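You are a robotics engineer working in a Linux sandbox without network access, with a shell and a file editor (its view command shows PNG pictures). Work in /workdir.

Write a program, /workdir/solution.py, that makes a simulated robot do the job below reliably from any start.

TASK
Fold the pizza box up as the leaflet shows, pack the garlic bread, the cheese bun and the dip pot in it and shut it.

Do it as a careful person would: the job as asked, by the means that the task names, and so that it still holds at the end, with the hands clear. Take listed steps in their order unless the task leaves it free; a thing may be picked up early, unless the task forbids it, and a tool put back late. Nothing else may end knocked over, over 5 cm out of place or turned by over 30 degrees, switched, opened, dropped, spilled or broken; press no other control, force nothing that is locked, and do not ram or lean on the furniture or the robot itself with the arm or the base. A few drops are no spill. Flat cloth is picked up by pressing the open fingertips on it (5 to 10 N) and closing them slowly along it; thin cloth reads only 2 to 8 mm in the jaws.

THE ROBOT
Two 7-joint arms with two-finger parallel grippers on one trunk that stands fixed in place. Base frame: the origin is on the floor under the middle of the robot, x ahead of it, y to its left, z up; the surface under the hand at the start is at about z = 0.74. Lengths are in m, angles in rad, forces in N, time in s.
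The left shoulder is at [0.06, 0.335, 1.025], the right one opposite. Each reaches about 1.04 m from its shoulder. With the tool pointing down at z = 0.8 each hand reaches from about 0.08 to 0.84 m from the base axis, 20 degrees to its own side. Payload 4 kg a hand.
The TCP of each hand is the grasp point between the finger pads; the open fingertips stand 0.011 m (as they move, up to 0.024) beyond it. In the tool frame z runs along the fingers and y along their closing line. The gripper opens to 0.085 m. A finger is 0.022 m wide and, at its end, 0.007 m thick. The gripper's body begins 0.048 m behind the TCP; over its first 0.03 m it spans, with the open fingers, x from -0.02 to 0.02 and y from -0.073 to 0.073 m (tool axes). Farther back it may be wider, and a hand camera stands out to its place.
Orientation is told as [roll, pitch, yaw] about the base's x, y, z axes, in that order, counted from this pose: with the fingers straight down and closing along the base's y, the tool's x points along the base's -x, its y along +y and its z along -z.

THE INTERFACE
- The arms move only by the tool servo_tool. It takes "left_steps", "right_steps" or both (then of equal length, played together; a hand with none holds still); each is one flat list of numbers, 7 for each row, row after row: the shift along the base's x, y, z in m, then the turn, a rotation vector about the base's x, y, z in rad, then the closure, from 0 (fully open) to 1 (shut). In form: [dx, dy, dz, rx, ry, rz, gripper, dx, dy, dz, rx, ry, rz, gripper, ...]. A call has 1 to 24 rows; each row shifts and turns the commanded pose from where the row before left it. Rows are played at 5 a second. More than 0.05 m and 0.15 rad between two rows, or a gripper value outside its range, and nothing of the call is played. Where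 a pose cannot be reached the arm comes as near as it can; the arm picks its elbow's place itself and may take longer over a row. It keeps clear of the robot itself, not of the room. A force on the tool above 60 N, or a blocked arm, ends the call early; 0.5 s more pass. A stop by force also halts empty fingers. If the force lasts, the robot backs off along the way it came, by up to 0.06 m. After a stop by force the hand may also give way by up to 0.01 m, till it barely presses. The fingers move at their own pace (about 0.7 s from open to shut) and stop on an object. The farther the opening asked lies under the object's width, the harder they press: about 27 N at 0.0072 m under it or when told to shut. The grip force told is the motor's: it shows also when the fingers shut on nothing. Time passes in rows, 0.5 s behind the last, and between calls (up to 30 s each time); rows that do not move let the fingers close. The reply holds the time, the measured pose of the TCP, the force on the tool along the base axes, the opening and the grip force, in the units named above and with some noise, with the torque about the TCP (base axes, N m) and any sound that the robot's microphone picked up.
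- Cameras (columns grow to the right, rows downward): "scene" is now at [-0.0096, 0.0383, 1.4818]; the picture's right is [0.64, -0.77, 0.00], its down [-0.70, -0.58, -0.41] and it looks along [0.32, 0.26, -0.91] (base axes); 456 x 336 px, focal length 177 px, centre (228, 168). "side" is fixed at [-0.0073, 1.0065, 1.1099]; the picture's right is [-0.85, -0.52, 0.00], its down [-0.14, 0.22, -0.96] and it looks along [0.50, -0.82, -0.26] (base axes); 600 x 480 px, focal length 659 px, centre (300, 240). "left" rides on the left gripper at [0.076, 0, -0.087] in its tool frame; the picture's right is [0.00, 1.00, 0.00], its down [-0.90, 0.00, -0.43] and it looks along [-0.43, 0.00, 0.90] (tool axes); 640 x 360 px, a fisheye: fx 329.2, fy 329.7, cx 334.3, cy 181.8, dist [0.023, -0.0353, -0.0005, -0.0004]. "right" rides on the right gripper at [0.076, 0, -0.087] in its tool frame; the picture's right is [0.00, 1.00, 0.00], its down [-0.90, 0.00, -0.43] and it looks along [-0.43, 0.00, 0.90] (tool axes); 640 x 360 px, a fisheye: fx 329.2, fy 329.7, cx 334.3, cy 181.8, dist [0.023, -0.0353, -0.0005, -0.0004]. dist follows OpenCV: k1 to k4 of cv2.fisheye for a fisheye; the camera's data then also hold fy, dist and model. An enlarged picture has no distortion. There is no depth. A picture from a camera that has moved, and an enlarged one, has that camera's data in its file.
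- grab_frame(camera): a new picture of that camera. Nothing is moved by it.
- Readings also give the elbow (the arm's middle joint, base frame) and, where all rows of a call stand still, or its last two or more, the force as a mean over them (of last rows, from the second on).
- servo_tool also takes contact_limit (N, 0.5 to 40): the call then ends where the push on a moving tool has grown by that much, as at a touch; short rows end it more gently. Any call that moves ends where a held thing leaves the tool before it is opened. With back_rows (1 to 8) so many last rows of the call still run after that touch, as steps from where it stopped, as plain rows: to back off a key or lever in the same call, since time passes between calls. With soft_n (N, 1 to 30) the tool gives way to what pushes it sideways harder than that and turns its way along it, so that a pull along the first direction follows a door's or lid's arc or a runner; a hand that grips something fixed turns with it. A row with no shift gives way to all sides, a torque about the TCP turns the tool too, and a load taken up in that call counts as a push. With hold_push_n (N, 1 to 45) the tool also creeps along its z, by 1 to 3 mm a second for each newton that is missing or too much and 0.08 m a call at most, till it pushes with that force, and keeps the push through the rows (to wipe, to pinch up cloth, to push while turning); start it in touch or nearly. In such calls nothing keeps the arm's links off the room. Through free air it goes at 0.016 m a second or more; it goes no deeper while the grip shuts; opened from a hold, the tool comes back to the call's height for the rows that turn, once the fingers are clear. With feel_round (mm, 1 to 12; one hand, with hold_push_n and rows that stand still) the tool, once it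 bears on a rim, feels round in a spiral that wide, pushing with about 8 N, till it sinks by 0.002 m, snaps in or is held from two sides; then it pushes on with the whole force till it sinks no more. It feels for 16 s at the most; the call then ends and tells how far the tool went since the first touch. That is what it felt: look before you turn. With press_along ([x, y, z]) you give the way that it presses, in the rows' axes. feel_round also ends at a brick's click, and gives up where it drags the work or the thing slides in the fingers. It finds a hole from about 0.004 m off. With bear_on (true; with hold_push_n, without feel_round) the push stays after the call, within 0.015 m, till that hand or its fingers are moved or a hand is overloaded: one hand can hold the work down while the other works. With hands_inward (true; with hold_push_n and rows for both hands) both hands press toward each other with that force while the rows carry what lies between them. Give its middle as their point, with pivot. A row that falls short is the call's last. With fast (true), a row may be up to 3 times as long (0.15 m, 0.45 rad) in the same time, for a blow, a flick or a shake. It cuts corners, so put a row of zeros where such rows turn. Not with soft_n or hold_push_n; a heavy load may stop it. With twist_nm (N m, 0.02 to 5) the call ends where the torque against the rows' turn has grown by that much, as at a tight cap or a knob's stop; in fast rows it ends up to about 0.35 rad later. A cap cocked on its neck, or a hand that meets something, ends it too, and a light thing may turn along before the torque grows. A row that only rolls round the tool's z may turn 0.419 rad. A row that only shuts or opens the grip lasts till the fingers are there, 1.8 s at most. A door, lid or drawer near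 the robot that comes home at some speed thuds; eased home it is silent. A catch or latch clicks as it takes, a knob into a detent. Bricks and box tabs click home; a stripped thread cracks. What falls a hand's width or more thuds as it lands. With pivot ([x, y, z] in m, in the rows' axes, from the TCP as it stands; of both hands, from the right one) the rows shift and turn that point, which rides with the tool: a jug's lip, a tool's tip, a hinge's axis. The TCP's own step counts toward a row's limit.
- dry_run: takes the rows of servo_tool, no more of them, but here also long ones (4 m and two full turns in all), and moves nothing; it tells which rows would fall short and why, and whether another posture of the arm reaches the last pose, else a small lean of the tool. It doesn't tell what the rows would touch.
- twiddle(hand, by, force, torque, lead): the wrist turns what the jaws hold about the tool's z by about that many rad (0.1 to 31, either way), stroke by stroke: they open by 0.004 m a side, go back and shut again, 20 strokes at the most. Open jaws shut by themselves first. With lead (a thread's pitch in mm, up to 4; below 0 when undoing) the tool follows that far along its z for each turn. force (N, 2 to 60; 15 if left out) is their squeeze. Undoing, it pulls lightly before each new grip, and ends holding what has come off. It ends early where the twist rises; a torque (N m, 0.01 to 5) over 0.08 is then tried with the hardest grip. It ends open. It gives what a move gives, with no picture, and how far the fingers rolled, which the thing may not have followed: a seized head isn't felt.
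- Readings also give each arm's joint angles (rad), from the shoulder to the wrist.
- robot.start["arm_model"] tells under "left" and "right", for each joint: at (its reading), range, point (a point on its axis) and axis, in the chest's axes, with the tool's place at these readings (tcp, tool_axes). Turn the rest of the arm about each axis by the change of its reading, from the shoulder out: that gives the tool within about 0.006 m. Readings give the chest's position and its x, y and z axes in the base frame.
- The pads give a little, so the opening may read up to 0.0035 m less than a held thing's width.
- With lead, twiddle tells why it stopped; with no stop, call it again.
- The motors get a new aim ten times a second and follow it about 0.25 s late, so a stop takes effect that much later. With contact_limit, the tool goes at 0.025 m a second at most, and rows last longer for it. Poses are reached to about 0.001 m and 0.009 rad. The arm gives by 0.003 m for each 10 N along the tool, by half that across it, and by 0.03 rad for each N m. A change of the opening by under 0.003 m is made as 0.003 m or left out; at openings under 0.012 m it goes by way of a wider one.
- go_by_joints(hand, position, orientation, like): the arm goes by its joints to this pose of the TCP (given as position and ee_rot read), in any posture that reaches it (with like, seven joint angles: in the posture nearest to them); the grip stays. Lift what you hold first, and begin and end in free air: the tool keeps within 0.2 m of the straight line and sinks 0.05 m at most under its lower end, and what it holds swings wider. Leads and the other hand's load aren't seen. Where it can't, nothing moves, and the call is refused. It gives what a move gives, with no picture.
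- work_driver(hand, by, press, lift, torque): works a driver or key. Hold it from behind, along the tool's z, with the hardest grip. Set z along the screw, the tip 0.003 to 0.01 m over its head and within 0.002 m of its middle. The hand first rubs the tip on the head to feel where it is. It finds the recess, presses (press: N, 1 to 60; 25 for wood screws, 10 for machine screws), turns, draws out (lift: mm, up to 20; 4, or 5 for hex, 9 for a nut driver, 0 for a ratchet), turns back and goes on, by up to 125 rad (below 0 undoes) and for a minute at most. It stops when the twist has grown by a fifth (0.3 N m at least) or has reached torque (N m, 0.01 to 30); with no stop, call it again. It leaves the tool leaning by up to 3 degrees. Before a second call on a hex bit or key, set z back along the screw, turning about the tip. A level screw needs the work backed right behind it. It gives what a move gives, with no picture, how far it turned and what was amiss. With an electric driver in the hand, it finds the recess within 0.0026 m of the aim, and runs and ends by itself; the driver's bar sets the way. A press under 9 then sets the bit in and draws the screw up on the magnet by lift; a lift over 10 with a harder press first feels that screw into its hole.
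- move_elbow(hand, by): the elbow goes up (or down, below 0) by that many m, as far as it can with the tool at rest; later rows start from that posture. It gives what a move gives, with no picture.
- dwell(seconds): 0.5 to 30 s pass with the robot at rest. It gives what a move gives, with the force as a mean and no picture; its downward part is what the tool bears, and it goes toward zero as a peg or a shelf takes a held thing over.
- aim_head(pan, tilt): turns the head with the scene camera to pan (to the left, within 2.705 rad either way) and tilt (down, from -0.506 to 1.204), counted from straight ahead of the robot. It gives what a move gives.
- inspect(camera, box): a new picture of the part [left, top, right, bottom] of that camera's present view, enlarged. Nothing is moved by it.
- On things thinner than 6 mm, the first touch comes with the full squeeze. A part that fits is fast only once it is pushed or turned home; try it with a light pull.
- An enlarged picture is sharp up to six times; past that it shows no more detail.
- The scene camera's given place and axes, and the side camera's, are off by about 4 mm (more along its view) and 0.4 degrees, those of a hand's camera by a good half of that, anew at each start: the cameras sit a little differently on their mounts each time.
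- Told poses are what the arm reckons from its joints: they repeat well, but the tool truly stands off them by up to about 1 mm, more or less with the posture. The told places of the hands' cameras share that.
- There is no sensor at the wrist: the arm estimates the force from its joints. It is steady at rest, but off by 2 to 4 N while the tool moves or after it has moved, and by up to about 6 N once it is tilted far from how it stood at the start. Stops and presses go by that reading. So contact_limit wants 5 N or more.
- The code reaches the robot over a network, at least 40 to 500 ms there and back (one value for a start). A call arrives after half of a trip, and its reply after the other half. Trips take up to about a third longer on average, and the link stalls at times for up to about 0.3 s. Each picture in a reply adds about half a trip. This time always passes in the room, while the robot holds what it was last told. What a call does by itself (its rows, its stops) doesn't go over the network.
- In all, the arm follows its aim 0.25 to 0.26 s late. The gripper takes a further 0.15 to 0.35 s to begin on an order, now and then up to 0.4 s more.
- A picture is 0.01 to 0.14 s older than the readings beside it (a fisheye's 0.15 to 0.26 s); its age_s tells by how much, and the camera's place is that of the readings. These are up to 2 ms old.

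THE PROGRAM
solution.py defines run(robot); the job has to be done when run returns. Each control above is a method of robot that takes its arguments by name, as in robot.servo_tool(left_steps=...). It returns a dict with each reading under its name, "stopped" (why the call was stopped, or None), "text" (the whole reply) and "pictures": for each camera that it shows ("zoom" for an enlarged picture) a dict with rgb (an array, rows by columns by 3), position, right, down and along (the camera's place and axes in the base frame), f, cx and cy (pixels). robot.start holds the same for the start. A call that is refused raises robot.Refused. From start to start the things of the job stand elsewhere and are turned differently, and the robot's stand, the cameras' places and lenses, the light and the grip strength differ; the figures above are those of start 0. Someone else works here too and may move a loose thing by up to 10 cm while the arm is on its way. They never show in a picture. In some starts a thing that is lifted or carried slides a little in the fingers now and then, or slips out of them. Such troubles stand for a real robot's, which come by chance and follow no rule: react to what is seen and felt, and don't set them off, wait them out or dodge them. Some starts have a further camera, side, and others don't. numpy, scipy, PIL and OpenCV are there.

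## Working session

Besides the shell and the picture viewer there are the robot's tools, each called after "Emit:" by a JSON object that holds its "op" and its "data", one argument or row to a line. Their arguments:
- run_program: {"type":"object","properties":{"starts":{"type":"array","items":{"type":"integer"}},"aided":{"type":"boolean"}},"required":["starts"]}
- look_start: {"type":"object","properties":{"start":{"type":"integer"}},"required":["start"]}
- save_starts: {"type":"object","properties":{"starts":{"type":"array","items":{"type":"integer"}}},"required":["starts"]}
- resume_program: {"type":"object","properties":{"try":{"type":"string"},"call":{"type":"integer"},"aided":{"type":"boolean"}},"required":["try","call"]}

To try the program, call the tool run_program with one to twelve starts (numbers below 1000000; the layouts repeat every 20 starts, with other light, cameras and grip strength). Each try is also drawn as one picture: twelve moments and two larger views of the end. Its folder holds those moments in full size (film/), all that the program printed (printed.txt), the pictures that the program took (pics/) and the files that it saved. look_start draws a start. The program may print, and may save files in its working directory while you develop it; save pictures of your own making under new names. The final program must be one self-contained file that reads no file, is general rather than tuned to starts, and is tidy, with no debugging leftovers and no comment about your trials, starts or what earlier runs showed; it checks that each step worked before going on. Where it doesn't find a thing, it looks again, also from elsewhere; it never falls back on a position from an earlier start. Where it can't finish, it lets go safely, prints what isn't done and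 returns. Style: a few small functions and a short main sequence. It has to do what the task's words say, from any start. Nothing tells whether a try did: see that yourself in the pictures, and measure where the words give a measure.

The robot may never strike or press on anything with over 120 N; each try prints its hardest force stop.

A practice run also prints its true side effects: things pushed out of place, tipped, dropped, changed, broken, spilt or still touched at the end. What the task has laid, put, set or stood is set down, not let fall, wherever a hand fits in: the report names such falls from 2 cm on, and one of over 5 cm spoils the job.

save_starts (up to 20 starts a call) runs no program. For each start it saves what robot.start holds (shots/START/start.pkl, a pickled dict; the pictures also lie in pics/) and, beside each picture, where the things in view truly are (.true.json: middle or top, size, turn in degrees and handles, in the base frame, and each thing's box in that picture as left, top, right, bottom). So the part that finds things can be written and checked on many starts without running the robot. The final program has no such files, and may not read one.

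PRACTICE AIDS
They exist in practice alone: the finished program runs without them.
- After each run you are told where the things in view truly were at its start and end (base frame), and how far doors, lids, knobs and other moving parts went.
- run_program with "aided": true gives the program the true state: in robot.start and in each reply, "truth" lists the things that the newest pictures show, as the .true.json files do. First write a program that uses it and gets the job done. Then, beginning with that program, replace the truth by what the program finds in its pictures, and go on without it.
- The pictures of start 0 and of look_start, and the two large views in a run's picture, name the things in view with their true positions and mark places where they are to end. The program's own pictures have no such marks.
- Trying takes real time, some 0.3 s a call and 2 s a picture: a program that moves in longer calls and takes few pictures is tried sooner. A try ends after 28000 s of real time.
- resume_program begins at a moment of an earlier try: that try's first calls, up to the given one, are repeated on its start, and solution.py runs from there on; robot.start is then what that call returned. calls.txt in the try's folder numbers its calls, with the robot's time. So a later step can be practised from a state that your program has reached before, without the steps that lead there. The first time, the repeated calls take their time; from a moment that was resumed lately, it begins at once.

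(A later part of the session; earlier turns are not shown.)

```bash
cd /workdir && ls && ls src dev
```

```text
__pycache__
dev
pics
runs
shots
solution.py
src
start0
dev:
e1.py
e10.py
e11.py
e12.py
e13.py
e14.py
e15.py
e16.py
e17.py
e18.py
e19.py
e2.py
e20.py
e3.py
e4.py
e5.py
e6.py
e7.py
e8.py
e9.py
geo.py
geom_avg.py
lib0.py
lib1.py
lib2.py
mk.sh
mock.py
ov.py
rec.py
scenes.png
sheet.py
steps.py
summ.py
t.png
t2.png
wrap0.py

src:
1_arms.py
2_eyes.py
3_fold.py
4_food.py
5_main.py
```

```bash
cd /workdir && cat src/1_arms.py src/2_eyes.py
```

```text
"""Folds a pizza box from its flat blank, packs the bread, the bun and the dip in it and shuts it.

Lengths are in mm and angles in degrees. Motions are written in the box's frame: the origin lies under the
middle of its floor, y points to the lid, x away from the robot and z up from the table. That frame is
mirrored when the lid lies to the right, and the hands are named after their end of the box: front and lid.
"""
import re
from contextlib import contextmanager
from dataclasses import dataclass

import cv2
import numpy as np
from scipy.ndimage import distance_transform_edt, map_coordinates
from scipy.optimize import least_squares
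from scipy.spatial.transform import Rotation

TABLE = 740.0
TOOL_DOWN = np.diag([-1.0, 1.0, -1.0])
ARM_GIVE = np.array([[0.62, 0, 0.25], [0, 0.5, 0], [0.25, 0, 0.65]])    # mm per N, base axes
OTHER = {'front': 'lid', 'lid': 'front'}
INWARD = {'front': -90, 'lid': 90}                                      # yaw that turns a hand's camera to the other hand


class Trouble(Exception):
    """A step did not work."""


class Slipped(Trouble):
    """A carried thing left the fingers."""


# ---------------------------------------------------------------- poses and arms

def unit(angle):
    return np.array([np.cos(np.radians(angle)), np.sin(np.radians(angle))])


def turn(vector):
    return Rotation.from_rotvec(np.radians(vector)).as_matrix()


def wrap(angle, period=360):
    return (angle + period / 2) % period - period / 2


def at(x, y, z, yaw, lean=(0, 0), opening=0):
    """A hand's pose: the point between its fingertips, its yaw, the lean of its top toward x and y, its opening."""
    return np.array([x, y, z, yaw, *lean, opening], float)


def axes_of(pose):
    return turn([-pose[5], pose[4], 0]) @ turn([0, 0, pose[3]]) @ TOOL_DOWN


def pad_at(x, y, z, toward, yaw, lean, opening):
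    """The pose in which the pad that lies `toward` has the inner edge of its tip at x, y, z."""
    pose = at(x, y, z, yaw, lean, opening)
    closing = axes_of(pose)[:, 1]
    pose[:3] -= closing * np.sign(closing[:2] @ toward) * opening / 2
    return pose


def above(pose, z=100):
    return np.r_[pose[:2], max(z, pose[2]), pose[3:]]


def finger_reach(opening):
    """How far the fingertips stand beyond the TCP."""
    return np.sqrt(57.15 ** 2 - (opening / 2 - 5.27) ** 2) - 32.8


class Frame:
    """The box's frame at x, y of the base, with the lid to the left at heading 0."""

    def __init__(self, x, y, heading):
        self.place = np.array([x, y, wrap(heading)], float)
        self.mirror = 1 if unit(heading)[0] > 0 else -1
        self.origin = np.array([x, y, TABLE])
        self.axes = turn([0, 0, heading]) @ np.diag([self.mirror, 1, 1])

    def to_base(self, points):
        return self.origin + np.asarray(points, float) @ self.axes.T

    def from_base(self, points):
        return (np.asarray(points, float) - self.origin) @ self.axes

    def side(self, hand):
        return 'left' if (hand == 'lid') == (self.mirror > 0) else 'right'


class Arms:
    """Moves both hands along poses of the box's frame."""

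    def __init__(self, robot):
        self.robot, self.reading, self.frame = robot, robot.start, Frame(450, 0, 0)
        self.aim = {side: self.measured(side) for side in ('left', 'right')}
        self.opening = {side: min(85, 1000 * self.reading[side + '_opening']) for side in self.aim}
        self.heard = ''

    def measured(self, side):
        axes = Rotation.from_euler('xyz', self.reading[side + '_ee_rot']).as_matrix() @ TOOL_DOWN
        return 1000 * np.array(self.reading[side + '_position']), axes

    def read(self, hand, name):
        return self.reading[f'{self.frame.side(hand)}_{name}']

    def pose(self, hand):
        """The pose last asked for; its yaw counts the turns of the wrist."""
        side = self.frame.side(hand)
        tcp, axes = self.aim[side]
        tip = self.frame.from_base(tcp + axes[:, 2] * finger_reach(self.opening[side]))
        axes = self.frame.axes.T @ axes @ np.diag([1, self.frame.mirror, 1])
        lean = np.degrees(-axes[:2, 2] / np.sinc(np.arccos(min(1, -axes[2, 2])) / np.pi))
        upright = turn([lean[1], -lean[0], 0]) @ axes @ TOOL_DOWN
        wrist = np.sign(INWARD[hand]) * (137 - np.degrees(self.read(hand, 'joint angles')[6]))
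        yaw = wrist + wrap(np.degrees(np.arctan2(upright[1, 0], upright[0, 0])) - wrist)
        return at(*tip, yaw, lean, self.opening[side])

    def push(self, *force):
        """What to add to a pose in touch so that the hand pushes with this force."""
        return np.r_[self.frame.axes.T @ ARM_GIVE @ self.frame.axes @ force, 0, 0, 0, 0]

    def row(self, hand, pose):
        side = self.frame.side(hand)
        axes = self.frame.axes @ axes_of(pose) @ np.diag([1, self.frame.mirror, 1])
        tcp = self.frame.to_base(pose[:3]) - axes[:, 2] * finger_reach(pose[6])
        last_tcp, last_axes = self.aim[side]
        self.aim[side], self.opening[side] = (tcp, axes), pose[6]
        spin = Rotation.from_matrix(axes @ last_axes.T).as_rotvec()
        return np.r_[(tcp - last_tcp) / 1000, spin, np.clip(1 - pose[6] / 85, 0, 1)].tolist()

    def move(self, paths, step=35, swing=8, rest=0, carrying=False):
        """Takes each hand through its pose or list of poses, `step` mm and `swing` degrees a row at most."""
        last = {hand: self.pose(hand) for hand in OTHER}
        paths = {hand: np.atleast_2d(path) for hand, path in paths.items()}
        todo = []
        for i in range(max(map(len, paths.values()))):
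            goal = {**last, **{hand: path[min(i, len(path) - 1)] for hand, path in paths.items()}}
            ways = [goal[hand] - last[hand] for hand in paths]
            rows = int(max(max(np.linalg.norm(w[:3]) / step, np.linalg.norm(w[3:6]) / swing) for w in ways) + 0.999)
            todo += [{hand: last[hand] + (goal[hand] - last[hand]) * t for hand in goal}
                     for t in np.linspace(0, 1, max(rows, 1) + 1)[1:]]
            last = goal
        todo += [last] * rest
        moving = list(paths)
        while todo:
            played = self.play(todo[:24], moving, carrying)
            if played < len(todo[:24]):
                moving = list(OTHER)
            todo = todo[played:]

    def play(self, poses, hands, carrying):
        """Plays one call and tells how many of its rows are done."""
        steps = {self.frame.side(hand) + '_steps': sum((self.row(hand, p[hand]) for p in poses), []) for hand in hands}
        self.reading = self.robot.servo_tool(**steps)
        text, stopped = self.reading['text'], self.reading['stopped']
        self.heard += ' '.join(re.findall(r'heard: .*', text))
        if not stopped and 'out of reach' not in text:
            return len(poses)
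        self.aim = {side: self.measured(side) for side in self.aim}
        if 'held thing left' not in text:
            raise Trouble(f'an arm was stopped ({stopped or "out of reach"})')
        if carrying:
            raise Slipped('it slipped from the fingers')
        return int(re.search(r'in row (\d+)', text)[1]) - 1

    def wait(self, seconds):
        self.reading = self.robot.dwell(seconds=seconds)

    def retire(self, hands=('front', 'lid')):
        """Lifts the hands straight up and takes them out of the head camera's way."""
        self.move({hand: above(self.pose(hand)) for hand in hands}, step=20)
        self.move({hand: at(0, {'front': -300, 'lid': 440}[hand], 160, INWARD[hand]) for hand in hands})


@dataclass
class Food:
    length: float
    width: float
    height: float
    grip_height: float      # of the fingertips over its foot
    first_grip: float       # the widest opening that may hold it
    aside: tuple            # where it waits while the box is folded
    packed: tuple


FOODS = {'bun': Food(54, 54, 26, 8, 49, (-5, -320), (-36, -25)),
         'dip': Food(50, 50, 27, 11, 49, (-78, -320), (36, -25)),
         'bread': Food(118, 42, 22, 8, 39.5, (100, -320), (0, 48))}
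```

```bash
cd /workdir && cat src/3_fold.py
```

```text
# ---------------------------------------------------------------- folding

def holder(hand, x, y, z=7):
    """Shut fingers that lean away from the other hand; at z = 7 they touch card that lies flat."""
    return at(x, y, z, INWARD[hand], (0, 25 * np.sign(INWARD[hand])))


@contextmanager
def held_down(arms, hand, start, spot, force=20):
    """Brings `hand` to `start` while the other one pins the box at `spot`; afterwards both leave."""
    other = OTHER[hand]
    pin = holder(other, *spot)
    arms.move({hand: [above(start), above(start, 8)], other: [above(pin), above(pin, 14)]})
    arms.move({hand: start, other: pin + arms.push(0, 0, -force)}, step=4)
    yield pin + arms.push(0, 0, -force)
    arms.move({hand: above(arms.pose(hand))}, step=15)
    arms.move({other: above(pin, 15)}, step=10)
    arms.retire()


@dataclass
class Flap:
    """A flap that turns about a level crease, and how the hands get at it."""
    name: str
    hand: str
    hinge: tuple        # the point of the crease where it is lifted
    out: tuple          # from the crease to the free edge
    length: float
    yaw: float
    pin: tuple          # where the other hand holds the box, in line with the push
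    dodge: float = 0    # shift along y that keeps the hands apart once the flap is up

    def pad(self, far, z, lean=4.5, opening=76, y=0):
        """The outer pad of the open hand, `far` out from the crease."""
        out = np.array(self.out)
        return pad_at(*(self.hinge + out * far + (0, y)), z, out, self.yaw, out * lean, opening)

    def push(self, arms, inward, down=0):
        return arms.push(*(-inward * np.array(self.out)), -down)


def drag_up(arms, flap, pin, force):
    """Presses a pad against the flap's edge and lifts the edge by friction, which starts the crease."""
    def edge(angle, press, slip=0):
        return flap.pad(*(flap.length * unit(angle) - (0, slip))) + flap.push(arms, press, angle == 0)

    def braced(press):
        return pin + flap.push(arms, -press)

    hand, other = flap.hand, OTHER[flap.hand]
    arms.move({hand: [edge(0, 0), edge(0, force)], other: [pin, braced(0.8 * force)]}, step=5)
    arc = [edge(a, force - 0.2 * max(0, a - 16), 0.05 * a) for a in range(4, 41, 4)]
    arms.move({hand: arc, other: braced(0.7 * force)}, rest=6)
    arms.move({hand: [edge(30, 8), edge(22, 0), edge(18, -8), flap.pad(flap.length + 6, 2)],
               other: [braced(7), braced(3), pin]}, step=6)


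def lift_flap(arms, flap):
    """Lifts a flap off the table and bends it past upright; it springs back about half way."""
    def edge(angle, press):
        opening = np.interp(angle, [20, 65], [76, 40])
        return flap.pad(*(flap.length * unit(angle) - (0, 11)), opening=opening) + flap.push(arms, press)

    def face(angle, press):
        (cos, sin), r = unit(angle), 0.72 * flap.length
        y = np.interp(angle, [65, 110], [0, flap.dodge])
        pad = flap.pad(r * cos + 1.5 * sin, 1.5 + r * sin - 1.5 * cos, 4, 30, y)
        return pad + flap.push(arms, press * sin, -press * cos)

    hand, other = flap.hand, OTHER[flap.hand]
    with held_down(arms, hand, flap.pad(flap.length + 6, -1), flap.pin, 32) as pin:
        drag_up(arms, flap, pin, 20)
        arc = ((17, 11), (25, 12), (35, 11), (45, 9), (55, 7), (65, 5))
        arms.move({hand: [flap.pad(flap.length, 2)] + [edge(*a) for a in arc],
                   other: [pin] + [pin + flap.push(arms, -0.7 * press) for _, press in arc]}, step=6)
        arms.move({hand: [face(a, 4) for a in (75, 90, 105, 120)]}, step=8)
        arms.move({hand: [face(a, 0) for a in (105, 90, 70, 50)], other: pin}, step=15)


def overbend(arms, flap, start, final, force):
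    """Bends a lifted flap over with the shut fingers, so that it springs back to about 0.58 of `final`."""
    out, r = np.array(flap.out), 0.75 * flap.length
    away = np.sign(INWARD[flap.hand])

    def fingers(angle, press=0):
        cos, sin = unit(angle)
        far = (flap.length if angle < 90 else r) * cos + 1.5 * sin + 7
        place = flap.hinge + out * far + (0, 1.25 * flap.dodge)
        return at(*place, 1.5 + r * sin - 1.5 * cos, flap.yaw) + flap.push(arms, press * sin, -press * cos)

    with held_down(arms, flap.hand, fingers(start), np.array(flap.pin) * (0.7, 1) - (0, 75 * away)):
        arms.move({flap.hand: [fingers(a, 3) for a in np.arange(start + 15, final, 15)] + [fingers(final, force)]}, step=8)
        arms.wait(5)
        arms.move({flap.hand: [fingers(a) for a in np.arange(final - 15, 55, -15)]}, step=15)


def swing_ear(arms, hand, side, final):
    """Swings an ear of an upright side wall round into the box, far enough that it springs back square."""
    end = np.sign(INWARD[hand])

    def fingers(angle):
        cos, sin = unit(angle)
        along, normal = np.array([-side * sin, end * cos]), np.array([side * cos, end * sin])
        place = (side * 81.4, end * 83.3) + 40 * along + normal * (1.5 + np.abs(normal) @ (8, 11))
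        return at(*place, 14, INWARD[hand])

    with held_down(arms, hand, fingers(-62), (0, -55 * end)):
        arms.move({hand: [fingers(a) for a in [*np.arange(-45, final, 15), final]]}, step=12)
        arms.wait(4)
        arms.move({hand: [fingers(a) for a in [*np.arange(final - 20, 65, -20), 65]]}, step=15)


def raise_front(arms):
    """Lifts the far end of the front wall's three panels, then wedges under it and bends the wall upright."""
    end = Flap('top', 'front', (0, -135.5), (0, -1), 51.5, 0, (0, 62))
    wall = Flap('front', 'front', (0, -86.6), (0, -1), 100.4, 0, (0, 62))

    def under(angle, r, lean, opening=76):
        return wall.pad(*(r * unit(angle) + (0, 1.5)), lean, opening)

    with held_down(arms, 'front', end.pad(end.length + 6, -1), end.pin, 32) as pin:
        drag_up(arms, end, pin, 16)
        arms.move({'front': under(1, 104, 25)})
        up = [(1, 94, 25), (15, 88, 28), (30, 86, 30), (45, 84, 25), (60, 82, 20),
              (75, 80, 20, 45), (90, 80, 20, 30), (103, 80, 20, 30)]
        arms.move({'front': [under(*u) for u in up], 'lid': pin + wall.push(arms, -3)}, step=6)
        arms.wait(3)
        arms.move({'front': [under(a, r, 20, 30) for a, r in ((80, 80), (60, 85), (45, 100), (45, 150))]}, step=10)


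def roll_front(arms):
    """Rolls the wall top and the inner wall over the ears, and rocks the pinch till the tabs are past the floor."""
    def inner_pad(y, z, lean, opening=45):
        return pad_at(0, y, z, (0, 1), 0, (0, -lean), opening)

    def folding(angle):
        cos, sin = unit(angle)
        y, z, lean = -80.5 + 30 * sin + 1.5 * cos, 50 - 30 * cos + 1.5 * sin, 0.42 * angle
        return inner_pad(y, z, lean, (y + 89) / unit(lean)[0]) + arms.push(0, 0, -8 * sin)

    def pinch(lean, opening):
        return pad_at(0, -89, 15, (0, -1), 0, (0, -lean), opening)

    with held_down(arms, 'front', inner_pad(-170, 60, 25), (0, 62), 22):
        over = ((-140, 66, 25), (-115, 78, 25), (-92, 84, 28), (-75, 84, 30), (-62, 76, 35), (-54, 65, 38))
        arms.move({'front': [inner_pad(*o) for o in over]}, step=8)
        for angle in (95, 85, 75, 60, 45, 30):
            arms.move({'front': folding(angle)}, step=5, swing=3, rest=2)
        for rock in [(14, 20), (18, 14), (10, 12), (16, 10), (5, 8)] + [(14, 6), (0, 5)] * 5:
            arms.move({'front': pinch(*rock)}, step=5, swing=3, rest=2)
            if arms.read('front', 'opening') < 0.0115:
                break
        arms.move({'front': pinch(0, 5)}, swing=3)
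        arms.move({'front': [at(0, -83.3, 20, 0, opening=w) for w in (12, 12, 18, 18, 24)]}, rest=3)


def press_front(arms):
    """Presses the wall top, which clicks the tabs into their slots."""
    top = at(0, -83.3, 52, -90)
    arms.move({'front': [above(top), above(top, 62)]})
    arms.move({'front': top + arms.push(0, 0, -25)}, step=3, rest=3)
    arms.move({'front': above(top, 62)}, step=5)
    arms.retire(['front'])


def on_lid(back, lid, r, inside=0):
    """y and z of the point `r` along the lid from its crease, at these angles of the back wall and the lid."""
    return np.array([86.7, 1.5]) + 47.9 * unit(back) + r * unit(back + lid) + inside * unit(back + lid + 90)


def behind_lid(back):
    """Shut fingers behind the lid's far edge."""
    return at(0, *(on_lid(back, 0, 163, -1.5) + (11, -20)), 90, (0, 15))


def raise_back(arms, flap_angle):
    """Lifts the lid by its flap, then pushes it from behind till the back wall has stood upright."""
    def on_flap(angle, opening, far=16):
        place = on_lid(angle, 0, 163.2) + far * unit(angle + flap_angle)
        return at(0, *place, 0, (0, 90 - flap_angle - 1.1 * angle), opening)

    pin = holder('front', 0, -40)
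    arms.move({'lid': [on_flap(0, 30, 120), on_flap(0, 30)], 'front': [above(pin), above(pin, 15)]}, step=25)
    arms.move({'lid': on_flap(0, 0), 'front': pin + arms.push(0, 0, -22)}, step=5, rest=5)
    arms.move({'lid': [on_flap(a, 0) for a in (15, 30, 42)]}, step=12)
    arms.wait(3)
    arms.move({'lid': [on_flap(30, 0), on_flap(20, 0), on_flap(20, 30)]}, step=12, rest=4)
    clear = behind_lid(10) + at(0, 50, 0, 0)
    arms.move({'lid': [on_flap(20, 30, 80), above(clear, 200), clear]}, step=20)
    arms.move({'lid': [behind_lid(a) for a in range(10, 101, 10)]}, step=15)
    arms.wait(5)
    arms.move({'lid': [behind_lid(a) for a in range(90, 19, -10)] + [clear], 'front': [pin + arms.push(0, 0, -22)] * 8 + [above(pin, 15)]}, step=15)
    arms.retire()


def shut_lid(arms):
    """Swings the lid over, tucks its flap behind the front wall and lowers it home."""
    def on_wall(z):
        return at(0, -85, z, -270, (0, -33))

    def fingertip(lid, r, lean, opening):
        return pad_at(0, *on_lid(90, lid, r, -8.5), (0, -1), 0, (0, lean), opening)

    def astride(lid):
        """One finger on the lid and one behind the back wall, which takes the push on the flap."""
        back, top = np.array([88.2, 36]), on_lid(90, lid, 60, -1.5)
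        y, z = back - top
        return at(0, *(back + top) / 2, 0, (0, np.degrees(np.arctan2(-z, y))), np.hypot(y, z))

    def tucking(lid, flap):
        tip = on_lid(90, lid, 163.2) + 39 * unit(90 + lid + flap) + 1.5 * unit(lid + flap)
        return at(0, *(tip - (11, 10)), -270)

    clear = behind_lid(10) + at(0, 50, 0, 0)
    arms.move({'front': [above(on_wall(130)) - at(0, 80, 0, 0), on_wall(130), on_wall(62)], 'lid': [above(clear, 160), clear]})
    arms.move({'front': on_wall(53) + arms.push(0, 0, -18)}, step=5)
    arms.move({'lid': [behind_lid(a) for a in range(10, 91, 10)]}, step=15)
    arms.move({'lid': [at(0, *on_lid(90, 15, 135, -11), 45, (0, 25)), fingertip(25, 120, 35, 0), fingertip(35, 100, 45, 40)]}, step=10)
    arms.move({'lid': [astride(a) for a in (44, 54, 64)]}, step=6)
    arms.move({'front': [on_wall(58), at(0, -135, 75, -270, (0, -20)), tucking(62, 42)]}, step=10)
    tuck = ((62, 60), (62, 75), (62, 90), (65, 100), (69, 103), (72, 103))
    arms.move({'lid': [astride(lid + 3) for lid, _ in tuck], 'front': [tucking(*t) for t in tuck]}, step=4)
    enter = ((78, -84), (81, -85), (85, -90))
    arms.move({'lid': [astride(lid) for lid, _ in enter], 'front': [at(0, y, 54, -270, (0, -5)) for _, y in enter]}, step=3)
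    arms.move({'front': [at(0, -110, 75, -270, (0, -5)), at(0, -110, 110, -270), at(0, -60, 110, -270), at(0, -60, 75, -270)]}, step=15)
    arms.move({'lid': astride(90), 'front': at(0, -60, 50.5, -270)}, step=3, rest=5)
    arms.move({'lid': above(astride(90), 120) + at(0, 30, 0, 0), 'front': at(0, -60, 120, -270)}, step=10)
    arms.retire()


def slide_box(arms, goal):
    """Drags the flat blank under both hands to where `goal` lies."""
    start, spots = arms.frame, {'front': (0, -40), 'lid': (0, 216)}
    pins = {hand: holder(hand, *spot, 1) for hand, spot in spots.items()}
    arms.move({hand: [above(pin, 120), above(pin, 14)] for hand, pin in pins.items()})
    arms.move(pins, step=4)
    way = goal.place - start.place
    way[2] = wrap(way[2])
    paths = {hand: [] for hand in spots}
    for part in [(t, 0, t) for t in (0.25, 0.5, 0.75, 1)] + [(1, 1, 1)]:
        frame = Frame(*(start.place + way * part))
        spin = way[2] * part[2] * start.mirror
        for hand, pin in pins.items():
            lean = turn([0, 0, spin])[:2, :2] @ pin[4:6]
            paths[hand].append(at(*start.from_base(frame.to_base(pin[:3])), pin[3] + spin, lean))
    arms.move(paths, step=10)
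    arms.frame = goal
    arms.retire()
```

```bash
cd /workdir && cat src/4_food.py src/5_main.py dev/wrap0.py dev/mk.sh
```

```text
# ---------------------------------------------------------------- the food

def grasp_yaw(arms, name, foods):
    """The yaw of the hand that closes across the bread, or that passes the other foods widest."""
    place, heading = foods[name]
    if name == 'bread':
        along = arms.frame.axes[:2, :2].T @ unit(heading)
        return wrap(np.degrees(np.arctan2(along[1], along[0])) + 70, 180) - 70
    others = [p for other in foods if other != name for p in footprint(other, *foods[other])]

    def room(yaw):
        closing = arms.frame.axes[:2, :2] @ unit(yaw + 90)
        return min([55] + [np.linalg.norm(place + 42 * s * closing - p) for s in (-1, 1) for p in others])

    return max((0, -30, -60, -90, -120, -150), key=room)


def footprint(name, place, heading):
    """Points along a food's middle; it reaches 27 mm from them at most."""
    return place + np.outer((-38, 0, 38) if name == 'bread' else (0,), unit(heading))


def reach_for(arms, eyes, name, foods):
    """Brings the open front hand just over a food, as its own camera sees it, and tells that pose."""
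    for _ in range(6):
        x, y, _ = arms.frame.from_base([*foods[name][0], 0])
        over = at(x, y, 45, grasp_yaw(arms, name, foods), opening=FOODS[name].width + 22)
        if np.linalg.norm((over - arms.pose('front'))[:2]) < 12 and abs(over[3] - arms.pose('front')[3]) < 15:
            return over
        arms.move({'front': [above(arms.pose('front'), 90), above(over, 90), over]}, rest=1)
        seen = eyes.food_under_hand(name)
        if seen:
            foods[name] = seen
        else:
            arms.retire(['front'])
            foods.update(eyes.find_foods())
    raise Trouble(f'cannot get over the {name}')


def pick(arms, eyes, name, foods):
    """Takes a food, tightening by a millimetre at a time so that it gets no dent; tells the grip's pose."""
    food = FOODS[name]
    grip = reach_for(arms, eyes, name, foods)
    arms.move({'front': grip})
    grip[2] = food.grip_height
    arms.move({'front': grip}, step=10)
    for opening in food.first_grip - np.arange(6):
        for grip[6] in (opening + 7, opening):
            arms.move({'front': grip}, rest=2)
        if arms.read('front', 'grasp_force') > 2:
            return grip
    raise Slipped(f'no hold on the {name}')


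def carry(arms, name, grip, goal, obstacles):
    """Carries a food low over the table, higher only past obstacles (x, y, radius, top), and sets it down."""
    way = np.linspace(grip, goal, 2 + int(np.linalg.norm((goal - grip)[:2]) / 15))
    reach = FOODS[name].length / 2 + 20
    for pose in way:
        tops = [top for x, y, radius, top in obstacles if np.hypot(pose[0] - x, pose[1] - y) < radius + reach]
        pose[2] = grip[2] + max(tops + [4]) + 9
    arms.move({'front': way}, step=20, carrying=True)
    if arms.read('front', 'grasp_force') < 0.6:
        raise Slipped(f'the {name} is gone')
    arms.move({'front': [above(goal, goal[2] + 8)]}, step=12, carrying=True)
    arms.move({'front': goal}, step=3)
    goal = goal + at(0, 0, 0, 0, opening=13)
    arms.move({'front': goal}, rest=3)
    arms.move({'front': above(goal, 90)}, step=15)


def move_food(arms, eyes, name, spot, floor, walls=()):
    """Sets a food down at `spot` of the box's frame, `floor` above the table."""
    for _ in range(4):
        foods = eyes.find_foods()
        try:
            grip = pick(arms, eyes, name, foods)
            others = [(*arms.frame.from_base([*p, 0])[:2], 27, 28)
                      for other in foods if other != name for p in footprint(other, *foods[other])]
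            carry(arms, name, grip, at(*spot, grip[2] + floor + 0.5, 0, opening=grip[6]), others + list(walls))
            arms.retire(['front'])
            return
        except Slipped:
            arms.move({'front': arms.pose('front') + at(0, 0, 0, 0, opening=15)}, rest=3)
            arms.retire(['front'])
    raise Trouble(f'cannot move the {name}')


SIDES = [Flap(name, 'front', (s * 81.4, 0), (s, 0), 48, -90, (-s * 44, 0), -35) for name, s in (('near side', -1), ('far side', 1))]
WINGS = [Flap(name, 'lid', (s * 77, 230), (s, 0), 39, 90, (-s * 44, 230), 20) for name, s in (('near wing', -1), ('far wing', 1))]
LID_FLAP = Flap('flap', 'lid', (0, 297.8), (0, 1), 39, 0, (0, 170))
WALLS = [(x, y, 15, 52) for x in range(-80, 81, 20) for y in range(-80, 81, 20) if 80 in (abs(x), abs(y))]


def clear_table(arms, eyes):
    arms.move({'lid': at(0, 420, 240, 90, opening=85), 'front': at(0, -420, 240, -90, opening=85)})
    arms.frame = goal = eyes.survey()
    for name, food in FOODS.items():
        move_food(arms, eyes, name, food.aside, 0)


def place_box(arms, eyes):
    goal = arms.frame
    for _ in range(3):
        eyes.locate('flat')
        off = arms.frame.place - goal.place
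        if np.hypot(*off[:2]) < 12 and abs(wrap(off[2])) < 4:
            break
        slide_box(arms, goal)
    eyes.calibrate()


def fold_sides(arms, eyes):
    for side in SIDES:
        lift_flap(arms, side)
        eyes.locate('lift')
        overbend(arms, side, 45, 152, 15)
        eyes.locate('over')


def front_ears(arms, eyes):
    for side in (1, -1):
        swing_ear(arms, 'front', side, 155)
        eyes.locate('ear')
    for side in SIDES:
        overbend(arms, side, 60, 94, 6)
        eyes.locate('square')


def front_wall(arms, eyes):
    raise_front(arms)
    eyes.locate('front')


def front_roll(arms, eyes):
    roll_front(arms)
    eyes.locate('rolled')
    press_front(arms)
    eyes.locate('locked')


def back_ears(arms, eyes):
    for side in (1, -1):
        swing_ear(arms, 'lid', side, 155)
        eyes.locate('ear')


def wings(arms, eyes):
    for wing in WINGS:
        lift_flap(arms, wing)
        eyes.locate('lift')
        overbend(arms, wing, 45, 163, 6)
        eyes.locate('over')
    lift_flap(arms, LID_FLAP)
    eyes.locate('flap')


def back_wall(arms, eyes):
    raise_back(arms, 58)
    eyes.locate('back')


def pack(arms, eyes):
    for name in ('bread', 'bun', 'dip'):
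        move_food(arms, eyes, name, FOODS[name].packed, 3, WALLS)
        eyes.locate(name)


def shut(arms, eyes):
    shut_lid(arms)
    eyes.locate('shut')


STEPS = [clear_table, place_box, fold_sides, front_ears, front_wall, front_roll, back_ears, wings, back_wall, pack, shut]


# ================= dev: truth-driven eyes that save pictures
import pickle, glob, json, traceback
np.set_printoptions(precision=1, suppress=True, linewidth=200)
class Spy:
    def __init__(s, robot): s._r = robot; s.start = robot.start; s.Refused = robot.Refused; s.n = 0; s.T = {}; s.seen = set(); s.note(robot.start)
    def note(s, r):
        s.T.update({t['name'].replace('pizza box ', ''): t for t in r.get('truth', [])}); s.seen = {t['name'].replace('pizza box ', '') for t in r.get('truth', [])}
        return r
    def __getattr__(s, name):
        def call(**kw):
            s.n += 1; r = s.note(getattr(s._r, name)(**kw))
            if name == 'servo_tool':
                odd = [l for l in r['text'].split('\n') if not l.startswith(('clock', 'left_', 'right_', 'chest', 'head pan', 'left joints allow', 'right joints allow', 'stops so far'))]
                if odd: print('   !', s.n, ' | '.join(odd)[:150].replace('; the commanded pose is now the measured one', ''))
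            return r
        return call
    def frame(s):
        T = s.T
        L = {'left side': (-81.4, 0), 'right side': (81.4, 0), 'front wall': (0, -86.6), 'back wall': (0, 86.6)}
        if all(abs(T.get(n, {'now': 0})['now']) < 1 for n in ('back wall', 'lid')): L.update({'lid': (0, 134.6), 'lid flap': (0, 297.8), 'left lid wing': (-77, 216.5), 'right lid wing': (77, 216.5)})
        L = {n: v for n, v in L.items() if n in s.seen and T[n]['pivot'][2] < 0.7445}
        if len(L) < 2:
            b = T['pizza box']; return Frame(b['centre'][0]*1000, b['centre'][1]*1000, b['yaw'])
        a = np.array([complex(*v) for v in L.values()]); b = np.array([complex(*T[n]['pivot'][:2]) for n in L])*1000
        q = np.sum((b-b.mean())*np.conj(a-a.mean())); q /= abs(q); c = b.mean()-q*a.mean()
        return Frame(c.real, c.imag, np.degrees(np.angle(q)))
    def angles(s, m):
        out = {}
        for n, t in s.T.items():
            if 'now' in t:
                k = n.replace('left', 'near' if m > 0 else 'far').replace('right', 'far' if m > 0 else 'near')
                out[''.join(w[0] for w in k.split())] = t['now']
        return out
EDGE = [.22, .39, .38, .23, .32, .38, .27, .34, .18, .37, .38, .33, .23, .33, .23, .28, .17, .32, .34, .28]
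NAMES = {'bread': 'garlic bread', 'bun': 'cheese bun', 'dip': 'dip pot'}
class TrueEyes:
    def __init__(s, arms): s.arms = arms; s.k = 0; s.last = {}
    def save(s, tag, pics):
        r = s.arms.robot; s.k += 1
        pickle.dump(dict(tag=tag, pics=pics, T=dict(r.T), seen=set(r.seen), place=r.frame().place, believed=s.arms.frame.place), open(f'look_{r.n:03d}_{tag}.pkl', 'wb'))
    def survey(s):
        r = s.arms.robot; r.aim_head(pan=0.0, tilt=1.02); s.pic = r.grab_frame(camera='scene')['pictures']['scene']; s.save('survey', [s.pic])
        f = r.frame(); x = max(450, 1000*min(r.T[n]['centre'][0] for n in NAMES.values())+110) if f.place[0] > 470 else 410
        return Frame(x, -80*f.mirror, 0 if f.mirror > 0 else 180)
    def zoom(s, P, half):
        pic = s.pic; P = P/1000-pic['position']; z = P @ pic['along']; u = pic['f']*(P @ pic['right'])/z+pic['cx']; v = pic['f']*(P @ pic['down'])/z+pic['cy']
        a = pic['f']*half/1000/z; b = a*336/456
        return s.arms.robot.inspect(camera='scene', box=[int(round(k)) for k in (u-a, v-b, u+a, v+b)])['pictures']['zoom']
    def food(s, n): t = s.arms.robot.T[NAMES[n]]; return np.array(t['centre'][:2])*1000, t['yaw']
    def find_foods(s):
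        s.save('foods', [s.arms.robot.grab_frame(camera='scene')['pictures']['scene']]); return {n: s.food(n) for n in NAMES}
    def food_under_hand(s, n):
        side = s.arms.frame.side('front'); s.save('under_'+n, [s.arms.robot.grab_frame(camera=side)['pictures'][side]]); return s.food(n)
    def calibrate(s):
        side = s.arms.frame.side('front'); pics = []
        for yaw in (0, -90, -180):
            s.arms.move({'front': at(0, 30, 200, yaw, opening=85)}, rest=2); pics.append(s.arms.robot.grab_frame(camera=side)['pictures'][side])
        s.save('calib', pics); s.arms.retire(['front']); s.locate('calibrated')
    def locate(s, tag):
        r = s.arms.robot; r.grab_frame(camera='scene'); old = s.arms.frame; T, seen = dict(r.T), set(r.seen); f = s.arms.frame = r.frame()
        pics = [s.zoom(f.to_base([0, y, 20]), 175) for y in (-45, 200)]; r.seen = seen; s.save(tag, pics)
        A = r.angles(f.mirror); ch = {k: v for k, v in A.items() if abs(v-s.last.get(k, 0)) >= 0.8}; s.last.update(ch)
        print(f"#{r.n} {s.arms.reading['clock']:.0f}s {tag} box{old.from_base(f.origin)[:2]} {wrap(f.place[2]-old.place[2]):.1f}d", ' '.join(f'{k}={v:.0f}' for k, v in sorted(ch.items())))
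def run(robot):
    r = Spy(robot); arms = Arms(r); eyes = TrueEyes(arms); first = 0
    if RESUME:
        first, r.n, r.T, A, E = pickle.load(open(glob.glob(f'/workdir/runs/{RESUME[0]}*/state_{RESUME[1]}.pkl')[0], 'rb'))
        arms.__dict__.update(A); eyes.__dict__.update(E); arms.frame = Frame(*A['frame'])
    try:
        for i in range(first, min(LAST, len(STEPS))):
            pickle.dump((i, r.n, r.T, {k: v.place if k == 'frame' else v for k, v in arms.__dict__.items() if k != 'robot'}, {k: v for k, v in eyes.__dict__.items() if k != 'arms'}), open(f'state_{r.n}.pkl', 'wb'))
            print(f'== {STEPS[i].__name__} from call {r.n}'); STEPS[i](arms, eyes)
    except Trouble as e: print('TROUBLE', r.n, e, {h: arms.pose(h) for h in OTHER}, [f'{f.name}:{f.lineno}' for f in traceback.extract_tb(e.__traceback__)])
#!/bin/bash
# mk.sh WRAP [LAST] [TRY CALL]
cd /workdir; (cat src/[1-5]_*.py dev/$1; echo "LAST=${2:-99}"; if [ -n "$3" ]; then echo "RESUME=('$3',$4)"; else echo "RESUME=()"; fi) > solution.py; python3 -m py_compile solution.py
```

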